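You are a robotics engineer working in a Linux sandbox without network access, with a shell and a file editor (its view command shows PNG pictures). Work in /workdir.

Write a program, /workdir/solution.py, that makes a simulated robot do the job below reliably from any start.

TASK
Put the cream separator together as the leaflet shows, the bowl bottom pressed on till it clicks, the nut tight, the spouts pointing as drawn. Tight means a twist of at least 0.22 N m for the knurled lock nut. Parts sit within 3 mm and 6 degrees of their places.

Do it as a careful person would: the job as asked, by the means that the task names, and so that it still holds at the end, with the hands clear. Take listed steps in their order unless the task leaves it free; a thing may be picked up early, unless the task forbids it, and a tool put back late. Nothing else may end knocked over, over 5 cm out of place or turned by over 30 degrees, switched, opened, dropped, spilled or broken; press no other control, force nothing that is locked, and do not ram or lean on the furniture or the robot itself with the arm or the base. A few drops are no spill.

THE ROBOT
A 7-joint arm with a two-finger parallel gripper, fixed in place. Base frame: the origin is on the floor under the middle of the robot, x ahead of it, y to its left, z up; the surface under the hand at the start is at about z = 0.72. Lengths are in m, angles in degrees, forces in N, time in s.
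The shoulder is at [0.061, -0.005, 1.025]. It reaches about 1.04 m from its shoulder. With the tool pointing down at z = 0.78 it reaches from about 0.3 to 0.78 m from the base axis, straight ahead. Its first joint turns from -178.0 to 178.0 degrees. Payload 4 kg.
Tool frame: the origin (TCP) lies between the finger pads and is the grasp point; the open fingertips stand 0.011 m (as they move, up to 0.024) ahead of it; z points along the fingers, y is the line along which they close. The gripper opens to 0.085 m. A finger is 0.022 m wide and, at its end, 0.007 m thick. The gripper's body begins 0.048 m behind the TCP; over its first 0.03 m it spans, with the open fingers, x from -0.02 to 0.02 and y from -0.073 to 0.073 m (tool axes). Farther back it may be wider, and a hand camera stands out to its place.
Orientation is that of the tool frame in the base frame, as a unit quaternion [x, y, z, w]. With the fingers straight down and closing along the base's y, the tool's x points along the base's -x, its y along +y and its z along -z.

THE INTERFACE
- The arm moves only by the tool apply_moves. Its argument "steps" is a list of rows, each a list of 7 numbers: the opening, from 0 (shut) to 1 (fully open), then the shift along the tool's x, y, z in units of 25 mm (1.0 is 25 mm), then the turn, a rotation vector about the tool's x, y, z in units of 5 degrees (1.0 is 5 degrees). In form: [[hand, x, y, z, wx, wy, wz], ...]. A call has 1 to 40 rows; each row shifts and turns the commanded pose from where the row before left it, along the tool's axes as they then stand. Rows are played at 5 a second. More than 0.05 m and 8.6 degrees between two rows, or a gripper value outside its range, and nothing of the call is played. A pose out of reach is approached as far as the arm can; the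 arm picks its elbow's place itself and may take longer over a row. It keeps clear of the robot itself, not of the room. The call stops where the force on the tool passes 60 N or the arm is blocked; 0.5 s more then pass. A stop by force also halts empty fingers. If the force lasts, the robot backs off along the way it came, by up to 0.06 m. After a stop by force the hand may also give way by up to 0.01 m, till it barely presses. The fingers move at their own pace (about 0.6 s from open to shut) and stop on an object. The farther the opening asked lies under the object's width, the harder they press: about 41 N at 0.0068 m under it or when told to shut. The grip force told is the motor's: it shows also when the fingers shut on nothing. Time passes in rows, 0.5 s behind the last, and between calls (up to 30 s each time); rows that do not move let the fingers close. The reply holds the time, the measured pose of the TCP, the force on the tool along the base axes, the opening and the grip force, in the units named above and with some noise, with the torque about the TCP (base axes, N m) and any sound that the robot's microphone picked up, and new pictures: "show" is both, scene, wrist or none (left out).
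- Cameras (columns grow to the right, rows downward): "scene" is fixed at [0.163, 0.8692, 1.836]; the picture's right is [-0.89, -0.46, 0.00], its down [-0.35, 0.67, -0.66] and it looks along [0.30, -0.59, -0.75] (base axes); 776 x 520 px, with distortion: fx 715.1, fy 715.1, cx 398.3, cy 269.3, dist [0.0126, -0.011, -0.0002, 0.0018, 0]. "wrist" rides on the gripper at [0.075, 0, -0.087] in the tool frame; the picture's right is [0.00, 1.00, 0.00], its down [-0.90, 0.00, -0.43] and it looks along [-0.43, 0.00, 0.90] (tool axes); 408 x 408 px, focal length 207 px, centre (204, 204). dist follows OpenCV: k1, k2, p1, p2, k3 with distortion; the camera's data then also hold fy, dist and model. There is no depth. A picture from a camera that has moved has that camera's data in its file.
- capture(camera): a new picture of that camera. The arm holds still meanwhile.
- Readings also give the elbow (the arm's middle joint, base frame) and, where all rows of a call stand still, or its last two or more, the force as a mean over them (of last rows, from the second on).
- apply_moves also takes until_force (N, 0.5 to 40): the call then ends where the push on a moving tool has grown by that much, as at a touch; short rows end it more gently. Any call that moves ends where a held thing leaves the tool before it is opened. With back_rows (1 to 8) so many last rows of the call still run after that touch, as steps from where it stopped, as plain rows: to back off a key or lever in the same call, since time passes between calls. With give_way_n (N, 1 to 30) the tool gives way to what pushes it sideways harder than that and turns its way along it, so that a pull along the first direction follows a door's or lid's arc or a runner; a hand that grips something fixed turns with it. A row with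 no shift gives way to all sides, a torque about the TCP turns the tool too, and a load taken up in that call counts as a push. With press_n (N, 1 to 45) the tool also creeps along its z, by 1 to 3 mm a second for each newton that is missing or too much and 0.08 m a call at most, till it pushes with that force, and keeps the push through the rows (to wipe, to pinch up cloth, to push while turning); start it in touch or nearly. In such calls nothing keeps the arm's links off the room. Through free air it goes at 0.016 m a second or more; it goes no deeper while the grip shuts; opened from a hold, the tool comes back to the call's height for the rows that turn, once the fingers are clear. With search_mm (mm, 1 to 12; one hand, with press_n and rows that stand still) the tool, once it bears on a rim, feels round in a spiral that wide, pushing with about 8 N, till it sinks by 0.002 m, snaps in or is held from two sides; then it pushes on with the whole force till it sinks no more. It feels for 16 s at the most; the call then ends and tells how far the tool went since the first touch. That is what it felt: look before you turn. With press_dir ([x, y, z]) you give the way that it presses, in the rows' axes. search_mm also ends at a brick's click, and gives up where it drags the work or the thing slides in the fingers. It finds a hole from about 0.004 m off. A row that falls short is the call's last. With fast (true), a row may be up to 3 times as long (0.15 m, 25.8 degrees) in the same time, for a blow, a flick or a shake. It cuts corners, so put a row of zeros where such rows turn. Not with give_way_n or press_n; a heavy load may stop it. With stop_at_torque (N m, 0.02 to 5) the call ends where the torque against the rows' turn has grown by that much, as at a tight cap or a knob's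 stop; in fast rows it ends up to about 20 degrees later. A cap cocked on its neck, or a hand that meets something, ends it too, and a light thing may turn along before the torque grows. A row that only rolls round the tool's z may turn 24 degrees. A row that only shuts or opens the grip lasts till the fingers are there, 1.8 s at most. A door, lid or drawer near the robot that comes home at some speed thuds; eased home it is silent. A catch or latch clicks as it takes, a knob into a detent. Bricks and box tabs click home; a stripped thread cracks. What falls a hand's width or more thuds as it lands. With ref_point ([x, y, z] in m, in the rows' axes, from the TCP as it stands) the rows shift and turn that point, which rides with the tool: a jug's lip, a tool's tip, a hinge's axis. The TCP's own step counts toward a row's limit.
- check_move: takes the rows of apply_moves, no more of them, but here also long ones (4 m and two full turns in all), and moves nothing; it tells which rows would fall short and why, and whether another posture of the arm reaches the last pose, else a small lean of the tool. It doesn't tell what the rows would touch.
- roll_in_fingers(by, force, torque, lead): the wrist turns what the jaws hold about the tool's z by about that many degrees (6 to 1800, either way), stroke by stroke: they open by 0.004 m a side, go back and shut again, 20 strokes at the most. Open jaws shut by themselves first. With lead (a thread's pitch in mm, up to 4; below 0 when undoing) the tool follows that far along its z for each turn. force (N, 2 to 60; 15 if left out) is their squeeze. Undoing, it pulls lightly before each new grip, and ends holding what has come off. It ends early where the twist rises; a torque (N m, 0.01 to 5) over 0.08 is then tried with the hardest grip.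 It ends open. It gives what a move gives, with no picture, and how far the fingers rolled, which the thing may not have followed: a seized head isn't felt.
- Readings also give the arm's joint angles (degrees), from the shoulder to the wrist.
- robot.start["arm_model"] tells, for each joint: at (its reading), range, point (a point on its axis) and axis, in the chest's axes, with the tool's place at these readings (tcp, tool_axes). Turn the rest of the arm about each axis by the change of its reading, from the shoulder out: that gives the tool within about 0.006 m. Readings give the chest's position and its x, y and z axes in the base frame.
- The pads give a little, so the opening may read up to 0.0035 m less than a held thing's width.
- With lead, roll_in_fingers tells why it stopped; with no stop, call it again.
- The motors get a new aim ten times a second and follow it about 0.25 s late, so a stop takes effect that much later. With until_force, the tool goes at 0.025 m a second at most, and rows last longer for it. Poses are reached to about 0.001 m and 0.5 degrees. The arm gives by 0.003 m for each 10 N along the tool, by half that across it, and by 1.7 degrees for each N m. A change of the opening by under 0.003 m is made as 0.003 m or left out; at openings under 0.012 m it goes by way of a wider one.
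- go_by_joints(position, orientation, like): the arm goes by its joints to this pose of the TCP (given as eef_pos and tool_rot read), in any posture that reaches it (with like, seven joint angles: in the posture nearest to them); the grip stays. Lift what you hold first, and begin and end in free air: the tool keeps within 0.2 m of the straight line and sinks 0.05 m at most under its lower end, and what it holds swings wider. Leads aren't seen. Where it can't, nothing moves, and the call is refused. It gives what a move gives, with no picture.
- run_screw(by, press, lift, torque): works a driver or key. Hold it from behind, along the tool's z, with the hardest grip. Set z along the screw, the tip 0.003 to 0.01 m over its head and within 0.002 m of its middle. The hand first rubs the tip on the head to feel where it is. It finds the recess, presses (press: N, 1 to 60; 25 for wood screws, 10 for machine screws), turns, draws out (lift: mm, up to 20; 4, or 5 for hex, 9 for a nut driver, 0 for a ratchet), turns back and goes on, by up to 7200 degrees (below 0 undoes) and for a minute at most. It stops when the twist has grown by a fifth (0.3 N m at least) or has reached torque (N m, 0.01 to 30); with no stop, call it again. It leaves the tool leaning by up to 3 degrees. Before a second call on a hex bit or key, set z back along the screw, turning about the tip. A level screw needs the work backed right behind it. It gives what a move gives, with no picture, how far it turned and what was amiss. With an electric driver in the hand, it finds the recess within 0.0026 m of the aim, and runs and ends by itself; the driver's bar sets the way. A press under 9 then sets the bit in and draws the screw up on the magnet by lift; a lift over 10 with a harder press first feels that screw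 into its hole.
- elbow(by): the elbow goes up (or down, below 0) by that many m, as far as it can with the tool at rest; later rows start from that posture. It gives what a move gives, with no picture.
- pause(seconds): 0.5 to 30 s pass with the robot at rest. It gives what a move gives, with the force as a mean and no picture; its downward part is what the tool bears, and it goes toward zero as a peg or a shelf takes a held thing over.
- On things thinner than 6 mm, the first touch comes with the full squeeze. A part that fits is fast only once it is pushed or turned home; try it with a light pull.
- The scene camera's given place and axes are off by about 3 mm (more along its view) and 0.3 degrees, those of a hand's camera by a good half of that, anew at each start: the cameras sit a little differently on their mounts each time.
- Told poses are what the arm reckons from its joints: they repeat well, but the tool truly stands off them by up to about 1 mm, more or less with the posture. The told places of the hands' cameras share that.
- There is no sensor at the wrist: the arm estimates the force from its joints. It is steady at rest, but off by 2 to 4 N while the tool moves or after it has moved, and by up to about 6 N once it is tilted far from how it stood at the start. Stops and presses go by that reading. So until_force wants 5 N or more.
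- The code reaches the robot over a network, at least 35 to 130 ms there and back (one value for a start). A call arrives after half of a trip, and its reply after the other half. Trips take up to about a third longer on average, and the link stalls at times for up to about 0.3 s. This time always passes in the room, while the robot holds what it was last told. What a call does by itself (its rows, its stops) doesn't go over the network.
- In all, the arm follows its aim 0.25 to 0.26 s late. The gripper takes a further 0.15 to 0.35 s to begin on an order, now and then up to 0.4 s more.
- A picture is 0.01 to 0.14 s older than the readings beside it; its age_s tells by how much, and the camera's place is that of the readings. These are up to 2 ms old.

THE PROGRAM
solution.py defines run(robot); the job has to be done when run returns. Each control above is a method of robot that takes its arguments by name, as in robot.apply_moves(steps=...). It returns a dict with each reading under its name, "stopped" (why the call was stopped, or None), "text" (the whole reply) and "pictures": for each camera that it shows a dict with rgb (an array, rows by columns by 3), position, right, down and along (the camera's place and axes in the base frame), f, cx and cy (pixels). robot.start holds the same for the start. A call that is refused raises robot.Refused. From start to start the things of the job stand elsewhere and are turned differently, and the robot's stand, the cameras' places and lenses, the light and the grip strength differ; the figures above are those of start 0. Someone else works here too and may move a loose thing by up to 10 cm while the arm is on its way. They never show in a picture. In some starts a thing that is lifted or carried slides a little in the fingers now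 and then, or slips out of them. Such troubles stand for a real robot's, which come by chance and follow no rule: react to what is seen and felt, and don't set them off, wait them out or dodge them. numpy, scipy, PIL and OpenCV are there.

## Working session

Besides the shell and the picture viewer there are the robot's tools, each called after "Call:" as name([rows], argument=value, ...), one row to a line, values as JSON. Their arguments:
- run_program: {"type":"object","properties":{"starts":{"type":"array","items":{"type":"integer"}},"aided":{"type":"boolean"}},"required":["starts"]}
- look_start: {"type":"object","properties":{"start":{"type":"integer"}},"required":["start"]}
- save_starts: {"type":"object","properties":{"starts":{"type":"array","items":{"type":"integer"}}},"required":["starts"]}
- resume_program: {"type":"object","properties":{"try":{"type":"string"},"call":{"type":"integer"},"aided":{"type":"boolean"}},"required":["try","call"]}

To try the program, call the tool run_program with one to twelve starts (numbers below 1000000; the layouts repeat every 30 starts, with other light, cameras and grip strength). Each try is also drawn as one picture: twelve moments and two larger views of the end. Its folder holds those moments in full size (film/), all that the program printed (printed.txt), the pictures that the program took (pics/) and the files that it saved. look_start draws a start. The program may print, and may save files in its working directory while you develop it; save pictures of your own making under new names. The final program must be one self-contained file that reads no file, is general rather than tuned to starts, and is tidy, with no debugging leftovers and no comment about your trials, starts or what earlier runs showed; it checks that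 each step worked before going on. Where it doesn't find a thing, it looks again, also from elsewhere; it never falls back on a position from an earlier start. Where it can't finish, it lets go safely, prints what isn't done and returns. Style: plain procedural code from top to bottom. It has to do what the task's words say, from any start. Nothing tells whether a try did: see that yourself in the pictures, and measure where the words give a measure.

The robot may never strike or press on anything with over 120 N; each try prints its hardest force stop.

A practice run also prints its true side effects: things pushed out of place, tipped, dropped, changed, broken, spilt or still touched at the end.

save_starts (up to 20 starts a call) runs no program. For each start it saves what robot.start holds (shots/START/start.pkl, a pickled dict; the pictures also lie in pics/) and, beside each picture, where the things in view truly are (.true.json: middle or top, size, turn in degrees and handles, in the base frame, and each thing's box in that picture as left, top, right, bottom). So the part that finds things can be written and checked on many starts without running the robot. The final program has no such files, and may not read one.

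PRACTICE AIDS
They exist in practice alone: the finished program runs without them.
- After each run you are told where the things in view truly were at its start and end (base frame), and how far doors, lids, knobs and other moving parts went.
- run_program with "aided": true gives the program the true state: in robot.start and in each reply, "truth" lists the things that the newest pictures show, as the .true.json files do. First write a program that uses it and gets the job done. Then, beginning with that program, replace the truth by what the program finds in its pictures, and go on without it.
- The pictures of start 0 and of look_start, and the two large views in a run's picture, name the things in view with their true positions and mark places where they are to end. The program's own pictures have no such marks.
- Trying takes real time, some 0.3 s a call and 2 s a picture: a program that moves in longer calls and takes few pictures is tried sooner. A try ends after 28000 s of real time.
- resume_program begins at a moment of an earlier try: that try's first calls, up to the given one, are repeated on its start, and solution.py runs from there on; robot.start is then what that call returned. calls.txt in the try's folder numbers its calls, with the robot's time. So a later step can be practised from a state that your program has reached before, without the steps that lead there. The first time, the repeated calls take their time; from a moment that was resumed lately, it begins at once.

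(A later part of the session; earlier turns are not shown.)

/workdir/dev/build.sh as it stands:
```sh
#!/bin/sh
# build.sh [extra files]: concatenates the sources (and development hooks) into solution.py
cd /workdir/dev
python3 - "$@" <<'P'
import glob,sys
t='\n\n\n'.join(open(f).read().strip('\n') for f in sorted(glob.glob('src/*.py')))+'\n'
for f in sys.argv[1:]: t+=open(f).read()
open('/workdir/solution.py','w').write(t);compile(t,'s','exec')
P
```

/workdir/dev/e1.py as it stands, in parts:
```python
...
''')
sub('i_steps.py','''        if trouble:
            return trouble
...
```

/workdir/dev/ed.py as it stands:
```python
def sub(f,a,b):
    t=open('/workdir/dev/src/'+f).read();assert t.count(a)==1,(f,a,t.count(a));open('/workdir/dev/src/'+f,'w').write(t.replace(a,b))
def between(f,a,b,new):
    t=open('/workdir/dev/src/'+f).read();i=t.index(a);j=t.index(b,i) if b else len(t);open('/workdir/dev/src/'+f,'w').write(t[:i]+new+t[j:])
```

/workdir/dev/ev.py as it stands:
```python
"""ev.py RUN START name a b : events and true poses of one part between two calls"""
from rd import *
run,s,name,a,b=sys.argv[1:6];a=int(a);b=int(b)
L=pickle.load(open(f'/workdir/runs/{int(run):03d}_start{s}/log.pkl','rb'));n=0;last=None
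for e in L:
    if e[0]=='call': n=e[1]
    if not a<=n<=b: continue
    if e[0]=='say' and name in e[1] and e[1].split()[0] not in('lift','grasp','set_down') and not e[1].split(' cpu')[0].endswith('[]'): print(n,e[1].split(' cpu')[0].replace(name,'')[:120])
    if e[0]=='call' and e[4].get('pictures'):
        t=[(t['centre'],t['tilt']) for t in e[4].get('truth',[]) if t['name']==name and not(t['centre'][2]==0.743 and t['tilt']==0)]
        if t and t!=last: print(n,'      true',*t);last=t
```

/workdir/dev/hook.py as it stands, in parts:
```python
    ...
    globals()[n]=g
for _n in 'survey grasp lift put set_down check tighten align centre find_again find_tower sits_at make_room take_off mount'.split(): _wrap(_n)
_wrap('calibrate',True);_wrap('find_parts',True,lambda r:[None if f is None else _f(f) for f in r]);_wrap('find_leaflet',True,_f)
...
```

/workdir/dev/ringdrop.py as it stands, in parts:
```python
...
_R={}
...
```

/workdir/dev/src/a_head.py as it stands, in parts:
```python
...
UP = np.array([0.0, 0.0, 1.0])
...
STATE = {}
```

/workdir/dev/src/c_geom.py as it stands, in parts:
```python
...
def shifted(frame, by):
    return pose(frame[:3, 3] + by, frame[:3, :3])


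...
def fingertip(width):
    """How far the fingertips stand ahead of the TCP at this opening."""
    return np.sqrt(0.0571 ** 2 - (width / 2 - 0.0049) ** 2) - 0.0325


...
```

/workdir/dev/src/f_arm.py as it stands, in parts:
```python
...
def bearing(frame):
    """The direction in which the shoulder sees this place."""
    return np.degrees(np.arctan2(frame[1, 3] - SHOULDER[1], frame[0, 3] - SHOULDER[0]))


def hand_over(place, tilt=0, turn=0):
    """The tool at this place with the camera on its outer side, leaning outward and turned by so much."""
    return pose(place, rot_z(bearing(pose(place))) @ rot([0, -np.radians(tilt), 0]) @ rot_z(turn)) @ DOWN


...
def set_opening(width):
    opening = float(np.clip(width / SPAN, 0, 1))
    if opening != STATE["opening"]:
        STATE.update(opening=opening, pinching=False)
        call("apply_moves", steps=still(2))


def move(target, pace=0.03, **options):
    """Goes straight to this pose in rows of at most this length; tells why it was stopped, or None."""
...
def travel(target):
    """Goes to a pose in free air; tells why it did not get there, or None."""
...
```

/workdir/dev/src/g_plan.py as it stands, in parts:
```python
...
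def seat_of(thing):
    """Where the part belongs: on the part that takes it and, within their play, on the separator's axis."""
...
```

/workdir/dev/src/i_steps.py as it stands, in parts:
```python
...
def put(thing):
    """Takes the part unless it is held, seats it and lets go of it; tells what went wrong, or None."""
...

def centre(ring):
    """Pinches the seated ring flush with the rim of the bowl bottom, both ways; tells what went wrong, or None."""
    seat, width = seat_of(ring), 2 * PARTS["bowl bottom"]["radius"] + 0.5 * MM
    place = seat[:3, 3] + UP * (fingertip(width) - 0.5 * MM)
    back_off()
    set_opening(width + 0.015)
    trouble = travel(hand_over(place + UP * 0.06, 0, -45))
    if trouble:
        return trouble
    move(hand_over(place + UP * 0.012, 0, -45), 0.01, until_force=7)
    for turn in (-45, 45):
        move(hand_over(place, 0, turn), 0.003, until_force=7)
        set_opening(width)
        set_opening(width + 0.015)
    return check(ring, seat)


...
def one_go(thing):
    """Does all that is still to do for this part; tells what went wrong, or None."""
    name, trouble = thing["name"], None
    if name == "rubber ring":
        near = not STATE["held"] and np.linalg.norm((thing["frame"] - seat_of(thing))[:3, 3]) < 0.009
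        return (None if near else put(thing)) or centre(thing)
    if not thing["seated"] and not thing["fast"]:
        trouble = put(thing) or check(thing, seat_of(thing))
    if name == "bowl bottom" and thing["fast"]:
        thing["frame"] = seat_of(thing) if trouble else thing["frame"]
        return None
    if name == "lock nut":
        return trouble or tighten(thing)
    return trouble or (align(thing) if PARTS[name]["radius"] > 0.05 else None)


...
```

Call:
run_program(starts=[0,1,2,3,4,5,7,8], aided=true)

```text
start 0: the program ran to its end; ended at 873 s after 393 calls; force stops 0; side effects: none; picture: runs/040_start0/film.png
truly, at the start (base frame, m): separator base middle [0.58, -0.085, 0.77], turned -90.0 degrees; rubber ring middle [0.429, 0.169, 0.737], turned -89.0 degrees; cone disc middle [0.427, 0.25, 0.743], turned -89.0 degrees; cone disc middle [0.511, 0.09, 0.743], turned -89.0 degrees; cone disc middle [0.51, 0.171, 0.743], turned -89.0 degrees; cone disc middle [0.508, 0.252, 0.743], turned -89.0 degrees; cone disc middle [0.593, 0.091, 0.743], turned -89.0 degrees; cone disc middle [0.592, 0.172, 0.743], turned -89.0 degrees; top disc middle [0.574, 0.395, 0.731], turned 178.0 degrees; bowl hood middle [0.674, 0.093, 0.75], turned -89.0 degrees; skim milk spout middle [0.491, -0.276, 0.765], turned -85.0 degrees; cream spout middle [0.5, -0.507, 0.741], turned 175.0 degrees; float chamber middle [0.664, -0.261, 0.744], turned -85.0 degrees; float middle [0.667, 0.304, 0.735], turned 106.0 degrees; milk tank middle [0.713, -0.496, 0.766], turned -173.0 degrees; tap pin middle [0.466, 0.322, 0.776], turned -89.0 degrees
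truly, at the end (base frame, m): separator base middle [0.58, -0.085, 0.77], turned -90.0 degrees; rubber ring middle [0.584, -0.074, 0.819], turned -166.0 degrees; cone disc middle [0.427, 0.25, 0.743], turned -89.0 degrees; cone disc middle [0.511, 0.09, 0.743], turned -89.0 degrees; cone disc middle [0.51, 0.171, 0.743], turned -89.0 degrees; cone disc middle [0.508, 0.252, 0.743], turned -89.0 degrees; cone disc middle [0.593, 0.091, 0.743], turned -89.0 degrees; cone disc middle [0.592, 0.172, 0.743], turned -89.0 degrees; top disc middle [0.574, 0.395, 0.731], turned 178.0 degrees; bowl hood middle [0.674, 0.093, 0.75], turned -89.0 degrees; skim milk spout middle [0.491, -0.276, 0.765], turned -85.0 degrees; cream spout middle [0.5, -0.507, 0.741], turned 175.0 degrees; float chamber middle [0.664, -0.261, 0.744], turned -85.0 degrees; float middle [0.667, 0.304, 0.735], turned 106.0 degrees; milk tank middle [0.713, -0.496, 0.766], turned -173.0 degrees; tap pin middle [0.466, 0.322, 0.776], turned -89.0 degrees
dropped by 15
rubber ring: it is not in the hand
rubber ring: there is no way to grip it
rubber ring: there is no way to grip it
rubber ring: there is no way to grip it
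rubber ring: there is no way to grip it
rubber ring: there is no way to grip it
rubber ring: there is no way to grip it
rubber ring: there is no way to grip it
rubber ring: there is no way to grip it
rubber ring: there is no way to grip it
rubber ring: there is no way to grip it
rubber ring: there is no way to grip it
rubber ring: there is no way to grip it
rubber ring: there is no way to grip it
rubber ring: there is no way to grip it
rubber ring: there is no way to grip it
rubber ring: there is no way to grip it
rubber ring: there is no way to grip it
rubber ring: there is no way to grip it
rubber ring: there is no way to grip it
Not done: rubber ring, cone disc, cone disc, cone disc, cone disc, cone disc, cone disc, top disc, bowl hood, lock nut, skim milk spout, cream spout, float chamber, float, milk tank, tap pin (there is no way to grip it).

start 1: the program ran to its end; ended at 198 s after 94 calls; force stops 0; side effects: none; picture: runs/040_start1/film.png
truly, at the start (base frame, m): separator base middle [0.63, -0.035, 0.77], turned -90.0 degrees; rubber ring middle [0.471, 0.233, 0.737], turned -91.0 degrees; cone disc middle [0.473, 0.314, 0.743], turned -91.0 degrees; cone disc middle [0.551, 0.151, 0.743], turned -91.0 degrees; cone disc middle [0.552, 0.232, 0.743], turned -91.0 degrees; cone disc middle [0.554, 0.313, 0.743], turned -91.0 degrees; cone disc middle [0.633, 0.15, 0.743], turned -91.0 degrees; cone disc middle [0.634, 0.231, 0.743], turned -91.0 degrees; top disc middle [0.519, 0.04, 0.731], turned 82.0 degrees; bowl hood middle [0.714, 0.149, 0.75], turned -91.0 degrees; skim milk spout middle [0.514, -0.271, 0.765], turned -78.0 degrees; cream spout middle [0.516, -0.427, 0.741], turned -168.0 degrees; float chamber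 middle [0.684, -0.235, 0.744], turned -78.0 degrees; float middle [0.764, 0.391, 0.734], turned 84.0 degrees; milk tank middle [0.754, -0.477, 0.767], turned 123.0 degrees; tap pin middle [0.514, 0.385, 0.776], turned -91.0 degrees
truly, at the end (base frame, m): separator base middle [0.63, -0.035, 0.77], turned -90.0 degrees; rubber ring middle [0.631, -0.036, 0.818], turned 170.0 degrees; cone disc middle [0.473, 0.314, 0.743], turned -91.0 degrees; cone disc middle [0.551, 0.151, 0.743], turned -91.0 degrees; cone disc middle [0.552, 0.232, 0.743], turned -91.0 degrees; cone disc middle [0.554, 0.313, 0.743], turned -91.0 degrees; cone disc middle [0.633, 0.15, 0.743], turned -91.0 degrees; cone disc middle [0.634, 0.231, 0.743], turned -91.0 degrees; top disc middle [0.519, 0.04, 0.731], turned 82.0 degrees; bowl hood middle [0.714, 0.149, 0.75], turned -91.0 degrees; skim milk spout middle [0.514, -0.271, 0.765], turned -78.0 degrees; float chamber middle [0.684, -0.235, 0.744], turned -78.0 degrees; float middle [0.764, 0.391, 0.734], turned 84.0 degrees; milk tank middle [0.754, -0.477, 0.767], turned 123.0 degrees; tap pin middle [0.514, 0.385, 0.776], turned -91.0 degrees; bowl bottom middle [0.63, -0.035, 0.842], turned 147.0 degrees
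dropped by 10
rubber ring: it is not in the hand
Not done: cone disc, cone disc, cone disc, cone disc, cone disc, cone disc, top disc, bowl hood, lock nut, skim milk spout, cream spout, float chamber, float, milk tank, tap pin (enough).

start 2: the program ran to its end; ended at 641 s after 319 calls; force stops 0; side effects: none; picture: runs/040_start2/film.png
truly, at the start (base frame, m): separator base middle [0.53, 0.015, 0.77], turned -90.0 degrees; rubber ring middle [0.378, 0.278, 0.737], turned -90.0 degrees; cone disc middle [0.378, 0.359, 0.743], turned -90.0 degrees; cone disc middle [0.459, 0.197, 0.743], turned -90.0 degrees; cone disc middle [0.459, 0.278, 0.743], turned -90.0 degrees; cone disc middle [0.459, 0.359, 0.743], turned -90.0 degrees; cone disc middle [0.541, 0.197, 0.743], turned -90.0 degrees; cone disc middle [0.541, 0.278, 0.743], turned -90.0 degrees; top disc middle [0.481, 0.513, 0.731], turned -150.0 degrees; bowl hood middle [0.622, 0.197, 0.75], turned -90.0 degrees; skim milk spout middle [0.438, -0.195, 0.765], turned -87.0 degrees; cream spout middle [0.408, -0.394, 0.741], turned 99.0 degrees; float chamber middle [0.611, -0.186, 0.744], turned -87.0 degrees; float middle [0.376, 0.529, 0.728], turned 55.0 degrees; milk tank middle [0.659, -0.39, 0.768], turned 108.0 degrees; tap pin middle [0.418, 0.43, 0.776], turned -90.0 degrees
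truly, at the end (base frame, m): separator base middle [0.53, 0.015, 0.77], turned -90.0 degrees; rubber ring middle [0.53, 0.014, 0.818], turned 172.0 degrees; cone disc middle [0.378, 0.359, 0.743], turned -90.0 degrees; cone disc middle [0.459, 0.197, 0.743], turned -90.0 degrees; cone disc middle [0.459, 0.278, 0.743], turned -90.0 degrees; cone disc middle [0.459, 0.359, 0.743], turned -90.0 degrees; cone disc middle [0.541, 0.197, 0.743], turned -90.0 degrees; cone disc middle [0.541, 0.278, 0.743], turned -90.0 degrees; top disc middle [0.481, 0.513, 0.731], turned -150.0 degrees; bowl hood middle [0.622, 0.197, 0.75], turned -90.0 degrees; skim milk spout middle [0.438, -0.195, 0.765], turned -87.0 degrees; cream spout middle [0.408, -0.394, 0.741], turned 99.0 degrees; float chamber middle [0.611, -0.186, 0.744], turned -87.0 degrees; float middle [0.376, 0.529, 0.728], turned 55.0 degrees; milk tank middle [0.659, -0.39, 0.768], turned 108.0 degrees; tap pin middle [0.418, 0.43, 0.776], turned -90.0 degrees
bowl bottom: stopped in row 3: the held thing left the tool; the commanded pose is now the measured one
dropped by 12
rubber ring: it is not in the hand
rubber ring: the fingers met something
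rubber ring: the fingers met something
rubber ring: the fingers met something
rubber ring: the fingers met something
rubber ring: the fingers met something
rubber ring: the fingers missed it
Not done: cone disc, cone disc, cone disc, cone disc, cone disc, cone disc, top disc, bowl hood, lock nut, skim milk spout, cream spout, float chamber, float, milk tank, tap pin (enough).

start 3: the program ran to its end; ended at 864 s after 398 calls; force stops 0; side effects: none; picture: runs/040_start3/film.png
truly, at the start (base frame, m): separator base middle [0.53, 0.065, 0.77], turned -90.0 degrees; rubber ring middle [0.362, 0.322, 0.737], turned -87.0 degrees; cone disc middle [0.358, 0.403, 0.743], turned -87.0 degrees; cone disc middle [0.447, 0.245, 0.743], turned -87.0 degrees; cone disc middle [0.443, 0.326, 0.743], turned -87.0 degrees; cone disc middle [0.439, 0.407, 0.743], turned -87.0 degrees; cone disc middle [0.529, 0.249, 0.743], turned -87.0 degrees; cone disc middle [0.525, 0.33, 0.743], turned -87.0 degrees; top disc middle [0.596, 0.505, 0.738], turned 149.0 degrees; bowl hood middle [0.61, 0.253, 0.75], turned -87.0 degrees; skim milk spout middle [0.449, -0.152, 0.765], turned -92.0 degrees; cream spout middle [0.389, -0.411, 0.74], turned -67.0 degrees; float chamber middle [0.76, -0.033, 0.737], turned -60.0 degrees; float middle [0.636, 0.365, 0.735], turned -51.0 degrees; milk tank middle [0.619, -0.335, 0.768], turned 165.0 degrees; tap pin middle [0.395, 0.476, 0.776], turned -87.0 degrees
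truly, at the end (base frame, m): separator base middle [0.53, 0.065, 0.77], turned -90.0 degrees; rubber ring middle [0.519, 0.071, 0.82], turned -167.0 degrees; cone disc middle [0.358, 0.403, 0.743], turned -87.0 degrees; cone disc middle [0.447, 0.245, 0.743], turned -87.0 degrees; cone disc middle [0.443, 0.326, 0.743], turned -87.0 degrees; cone disc middle [0.439, 0.407, 0.743], turned -87.0 degrees; cone disc middle [0.529, 0.249, 0.743], turned -87.0 degrees; cone disc middle [0.525, 0.33, 0.743], turned -87.0 degrees; top disc middle [0.596, 0.505, 0.738], turned 149.0 degrees; bowl hood middle [0.61, 0.253, 0.75], turned -87.0 degrees; skim milk spout middle [0.449, -0.152, 0.765], turned -92.0 degrees; cream spout middle [0.389, -0.411, 0.74], turned -67.0 degrees; float chamber middle [0.76, -0.033, 0.737], turned -60.0 degrees; float middle [0.636, 0.365, 0.735], turned -51.0 degrees; milk tank middle [0.619, -0.335, 0.768], turned 165.0 degrees; tap pin middle [0.395, 0.476, 0.776], turned -87.0 degrees
dropped by 16
rubber ring: it is not in the hand
rubber ring: the fingers met something
rubber ring: there is no way to grip it
rubber ring: there is no way to grip it
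rubber ring: there is no way to grip it
rubber ring: there is no way to grip it
rubber ring: there is no way to grip it
rubber ring: there is no way to grip it
rubber ring: there is no way to grip it
rubber ring: there is no way to grip it
rubber ring: there is no way to grip it
rubber ring: there is no way to grip it
rubber ring: there is no way to grip it
rubber ring: there is no way to grip it
rubber ring: there is no way to grip it
rubber ring: there is no way to grip it
rubber ring: there is no way to grip it
rubber ring: there is no way to grip it
rubber ring: there is no way to grip it
rubber ring: there is no way to grip it
Not done: rubber ring, cone disc, cone disc, cone disc, cone disc, cone disc, cone disc, top disc, bowl hood, lock nut, skim milk spout, cream spout, float chamber, float, milk tank, tap pin (there is no way to grip it).

start 4: the program ran to its end; ended at 892 s after 390 calls; force stops 0; side effects: none; picture: runs/040_start4/film.png
truly, at the start (base frame, m): separator base middle [0.63, 0.115, 0.77], turned -90.0 degrees; rubber ring middle [0.478, 0.378, 0.737], turned -90.0 degrees; cone disc middle [0.478, 0.459, 0.743], turned -90.0 degrees; cone disc middle [0.559, 0.297, 0.743], turned -90.0 degrees; cone disc middle [0.559, 0.378, 0.743], turned -90.0 degrees; cone disc middle [0.559, 0.459, 0.743], turned -90.0 degrees; cone disc middle [0.641, 0.297, 0.743], turned -90.0 degrees; cone disc middle [0.641, 0.378, 0.743], turned -90.0 degrees; top disc middle [0.455, 0.598, 0.731], turned -162.0 degrees; bowl hood middle [0.722, 0.297, 0.75], turned -90.0 degrees; skim milk spout middle [0.535, -0.065, 0.765], turned -88.0 degrees; cream spout middle [0.513, -0.271, 0.741], turned 176.0 degrees; float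 chamber middle [0.708, -0.059, 0.744], turned -88.0 degrees; float middle [0.72, 0.412, 0.735], turned -50.0 degrees; milk tank middle [0.723, -0.318, 0.767], turned 79.0 degrees; tap pin middle [0.518, 0.53, 0.776], turned -90.0 degrees
truly, at the end (base frame, m): separator base middle [0.63, 0.115, 0.77], turned -90.0 degrees; rubber ring middle [0.641, 0.124, 0.82], turned -167.0 degrees; cone disc middle [0.478, 0.459, 0.743], turned -90.0 degrees; cone disc middle [0.559, 0.297, 0.743], turned -90.0 degrees; cone disc middle [0.559, 0.378, 0.743], turned -90.0 degrees; cone disc middle [0.559, 0.459, 0.743], turned -90.0 degrees; cone disc middle [0.641, 0.297, 0.743], turned -90.0 degrees; cone disc middle [0.641, 0.378, 0.743], turned -90.0 degrees; top disc middle [0.455, 0.598, 0.731], turned -162.0 degrees; bowl hood middle [0.722, 0.297, 0.75], turned -90.0 degrees; skim milk spout middle [0.535, -0.065, 0.765], turned -88.0 degrees; cream spout middle [0.513, -0.271, 0.741], turned 176.0 degrees; float chamber middle [0.708, -0.059, 0.744], turned -88.0 degrees; float middle [0.72, 0.412, 0.735], turned -50.0 degrees; milk tank middle [0.723, -0.318, 0.767], turned 79.0 degrees; tap pin middle [0.518, 0.53, 0.776], turned -90.0 degrees
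dropped by 16
rubber ring: it is not in the hand
rubber ring: there is no way to grip it
rubber ring: there is no way to grip it
rubber ring: there is no way to grip it
rubber ring: there is no way to grip it
rubber ring: there is no way to grip it
rubber ring: there is no way to grip it
rubber ring: there is no way to grip it
rubber ring: there is no way to grip it
rubber ring: there is no way to grip it
rubber ring: there is no way to grip it
rubber ring: there is no way to grip it
rubber ring: there is no way to grip it
rubber ring: there is no way to grip it
rubber ring: there is no way to grip it
rubber ring: there is no way to grip it
rubber ring: there is no way to grip it
rubber ring: there is no way to grip it
rubber ring: there is no way to grip it
rubber ring: there is no way to grip it
Not done: rubber ring, cone disc, cone disc, cone disc, cone disc, cone disc, cone disc, top disc, bowl hood, lock nut, skim milk spout, cream spout, float chamber, float, milk tank, tap pin (there is no way to grip it).

start 5: the program ran to its end; ended at 2174 s after 865 calls; force stops 0; side effects: none; picture: runs/040_start5/film.png
truly, at the start (base frame, m): separator base middle [0.58, -0.035, 0.77], turned -90.0 degrees; rubber ring middle [0.428, 0.228, 0.737], turned -90.0 degrees; cone disc middle [0.428, 0.309, 0.743], turned -90.0 degrees; cone disc middle [0.509, 0.147, 0.743], turned -90.0 degrees; cone disc middle [0.509, 0.228, 0.743], turned -90.0 degrees; cone disc middle [0.509, 0.309, 0.743], turned -90.0 degrees; cone disc middle [0.591, 0.147, 0.743], turned -90.0 degrees; cone disc middle [0.591, 0.228, 0.743], turned -90.0 degrees; top disc middle [0.57, 0.393, 0.738], turned 161.0 degrees; bowl hood middle [0.672, 0.147,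 0.75], turned -90.0 degrees; skim milk spout middle [0.473, -0.258, 0.765], turned -82.0 degrees; cream spout middle [0.417, -0.489, 0.741], turned -9.0 degrees; float chamber middle [0.781, -0.152, 0.737], turned 1.0 degrees; float middle [0.709, 0.373, 0.735], turned 122.0 degrees; milk tank middle [0.612, -0.438, 0.768], turned -6.0 degrees; tap pin middle [0.468, 0.38, 0.776], turned -90.0 degrees
truly, at the end (base frame, m): separator base middle [0.58, -0.035, 0.77], turned -90.0 degrees; rubber ring middle [0.59, -0.029, 0.819], turned 179.0 degrees; cone disc middle [0.428, 0.309, 0.743], turned -90.0 degrees; cone disc middle [0.509, 0.147, 0.743], turned -90.0 degrees; cone disc middle [0.509, 0.228, 0.743], turned -90.0 degrees; cone disc middle [0.509, 0.309, 0.743], turned -90.0 degrees; cone disc middle [0.591, 0.147, 0.743], turned -90.0 degrees; cone disc middle [0.591, 0.228, 0.743], turned -90.0 degrees; top disc middle [0.57, 0.393, 0.738], turned 161.0 degrees; bowl hood middle [0.672, 0.147, 0.75], turned -90.0 degrees; skim milk spout middle [0.604, -0.214, 0.765], turned -130.0 degrees; cream spout middle [0.417, -0.489, 0.741], turned -9.0 degrees; float chamber middle [0.781, -0.152, 0.737], turned 1.0 degrees; float middle [0.709, 0.373, 0.735], turned 122.0 degrees; milk tank middle [0.612, -0.438, 0.768], turned -6.0 degrees; tap pin middle [0.468, 0.38, 0.776], turned -90.0 degrees
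dropped by 18
rubber ring: it is not in the hand
rubber ring: there is no way to grip it
rubber ring: there is no way to grip it
rubber ring: there is no way to grip it
rubber ring: there is no way to grip it
rubber ring: there is no way to grip it
rubber ring: there is no way to grip it
rubber ring: there is no way to grip it
rubber ring: there is no way to grip it
rubber ring: there is no way to grip it
rubber ring: there is no way to grip it
rubber ring: there is no way to grip it
rubber ring: there is no way to grip it
rubber ring: there is no way to grip it
rubber ring: there is no way to grip it
rubber ring: there is no way to grip it
rubber ring: there is no way to grip it
rubber ring: there is no way to grip it
rubber ring: there is no way to grip it
rubber ring: there is no way to grip it
Not done: rubber ring, cone disc, cone disc, cone disc, cone disc, cone disc, cone disc, top disc, bowl hood, lock nut, skim milk spout, cream spout, float chamber, float, milk tank, tap pin (there is no way to grip it).

start 7: the program ran to its end; ended at 914 s after 419 calls; force stops 0; side effects: none; picture: runs/040_start7/film.png
truly, at the start (base frame, m): separator base middle [0.58, 0.115, 0.77], turned -90.0 degrees; rubber ring middle [0.428, 0.378, 0.737], turned -90.0 degrees; cone disc middle [0.428, 0.459, 0.743], turned -90.0 degrees; cone disc middle [0.509, 0.297, 0.743], turned -90.0 degrees; cone disc middle [0.509, 0.378, 0.743], turned -90.0 degrees; cone disc middle [0.509, 0.459, 0.743], turned -90.0 degrees; cone disc middle [0.591, 0.297, 0.743], turned -90.0 degrees; cone disc middle [0.591, 0.378, 0.743], turned -90.0 degrees; top disc middle [0.451, 0.608, 0.731], turned 40.0 degrees; bowl hood middle [0.654, 0.544, 0.75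], turned -88.0 degrees; skim milk spout middle [0.465, -0.108, 0.765], turned -85.0 degrees; cream spout middle [0.422, -0.291, 0.741], turned -8.0 degrees; float chamber middle [0.764, 0.084, 0.737], turned 96.0 degrees; float middle [0.709, 0.419, 0.735], turned 0.0 degrees; milk tank middle [0.673, -0.314, 0.768], turned -165.0 degrees; tap pin middle [0.468, 0.53, 0.776], turned -90.0 degrees
truly, at the end (base frame, m): separator base middle [0.58, 0.115, 0.77], turned -90.0 degrees; rubber ring middle [0.589, 0.107, 0.819], turned -170.0 degrees; cone disc middle [0.428, 0.459, 0.743], turned -90.0 degrees; cone disc middle [0.509, 0.297, 0.743], turned -90.0 degrees; cone disc middle [0.509, 0.378, 0.743], turned -90.0 degrees; cone disc middle [0.509, 0.459, 0.743], turned -90.0 degrees; cone disc middle [0.591, 0.297, 0.743], turned -90.0 degrees; cone disc middle [0.591, 0.378, 0.743], turned -90.0 degrees; top disc middle [0.451, 0.608, 0.731], turned 40.0 degrees; bowl hood middle [0.654, 0.544, 0.75], turned -88.0 degrees; skim milk spout middle [0.465, -0.108, 0.765], turned -85.0 degrees; cream spout middle [0.422, -0.291, 0.741], turned -8.0 degrees; float chamber middle [0.764, 0.084, 0.737], turned 96.0 degrees; float middle [0.709, 0.419, 0.735], turned 0.0 degrees; milk tank middle [0.673, -0.314, 0.768], turned -165.0 degrees; tap pin middle [0.468, 0.53, 0.776], turned -90.0 degrees
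dropped by 13
rubber ring: it is not in the hand
rubber ring: the fingers met something
rubber ring: the fingers missed it
rubber ring: there is no way to grip it
rubber ring: there is no way to grip it
rubber ring: there is no way to grip it
rubber ring: there is no way to grip it
rubber ring: there is no way to grip it
rubber ring: there is no way to grip it
rubber ring: there is no way to grip it
rubber ring: there is no way to grip it
rubber ring: there is no way to grip it
rubber ring: there is no way to grip it
rubber ring: there is no way to grip it
rubber ring: there is no way to grip it
rubber ring: there is no way to grip it
rubber ring: there is no way to grip it
rubber ring: there is no way to grip it
rubber ring: there is no way to grip it
rubber ring: there is no way to grip it
Not done: rubber ring, cone disc, cone disc, cone disc, cone disc, cone disc, cone disc, top disc, bowl hood, lock nut, skim milk spout, cream spout, float chamber, float, milk tank, tap pin (there is no way to grip it).

start 8: the program ran to its end; ended at 894 s after 413 calls; force stops 0; side effects: none; picture: runs/040_start8/film.png
truly, at the start (base frame, m): separator base middle [0.53, 0.065, 0.77], turned -90.0 degrees; rubber ring middle [0.383, 0.331, 0.737], turned -88.0 degrees; cone disc middle [0.38, 0.412, 0.743], turned -88.0 degrees; cone disc middle [0.467, 0.254, 0.743], turned -88.0 degrees; cone disc middle [0.464, 0.335, 0.743], turned -88.0 degrees; cone disc middle [0.461, 0.416, 0.743], turned -88.0 degrees; cone disc middle [0.549, 0.257, 0.743], turned -88.0 degrees; cone disc middle [0.546, 0.338, 0.743], turned -88.0 degrees; top disc middle [0.66, 0.453, 0.738], turned -130.0 degrees; bowl hood middle [0.37, 0.05, 0.743], turned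 22.0 degrees; skim milk spout middle [0.445, -0.121, 0.765], turned -89.0 degrees; cream spout middle [0.418, -0.274, 0.741], turned -179.0 degrees; float chamber middle [0.618, -0.117, 0.744], turned -89.0 degrees; float middle [0.495, 0.519, 0.735], turned 89.0 degrees; milk tank middle [0.628, -0.311, 0.768], turned -171.0 degrees; tap pin middle [0.417, 0.485, 0.776], turned -88.0 degrees
truly, at the end (base frame, m): separator base middle [0.53, 0.065, 0.77], turned -90.0 degrees; rubber ring middle [0.52, 0.072, 0.819], turned 177.0 degrees; cone disc middle [0.38, 0.412, 0.743], turned -88.0 degrees; cone disc middle [0.467, 0.254, 0.743], turned -88.0 degrees; cone disc middle [0.464, 0.335, 0.743], turned -88.0 degrees; cone disc middle [0.461, 0.416, 0.743], turned -88.0 degrees; cone disc middle [0.549, 0.257, 0.743], turned -88.0 degrees; cone disc middle [0.546, 0.338, 0.743], turned -88.0 degrees; top disc middle [0.66, 0.453, 0.738], turned -130.0 degrees; bowl hood middle [0.37, 0.05, 0.743], turned 22.0 degrees; skim milk spout middle [0.445, -0.121, 0.765], turned -89.0 degrees; cream spout middle [0.418, -0.274, 0.741], turned -179.0 degrees; float chamber middle [0.618, -0.117, 0.744], turned -89.0 degrees; float middle [0.495, 0.519, 0.735], turned 89.0 degrees; milk tank middle [0.628, -0.311, 0.768], turned -171.0 degrees; tap pin middle [0.417, 0.485, 0.776], turned -88.0 degrees
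dropped by 12
rubber ring: it is not in the hand
rubber ring: the fingers missed it
rubber ring: there is no way to grip it
rubber ring: there is no way to grip it
rubber ring: there is no way to grip it
rubber ring: there is no way to grip it
rubber ring: there is no way to grip it
rubber ring: the fingers met something
rubber ring: there is no way to grip it
rubber ring: there is no way to grip it
rubber ring: there is no way to grip it
rubber ring: there is no way to grip it
rubber ring: there is no way to grip it
rubber ring: there is no way to grip it
rubber ring: there is no way to grip it
rubber ring: there is no way to grip it
rubber ring: there is no way to grip it
rubber ring: there is no way to grip it
rubber ring: there is no way to grip it
rubber ring: there is no way to grip it
Not done: rubber ring, cone disc, cone disc, cone disc, cone disc, cone disc, cone disc, top disc, bowl hood, lock nut, skim milk spout, cream spout, float chamber, float, milk tank, tap pin (there is no way to grip it).
```

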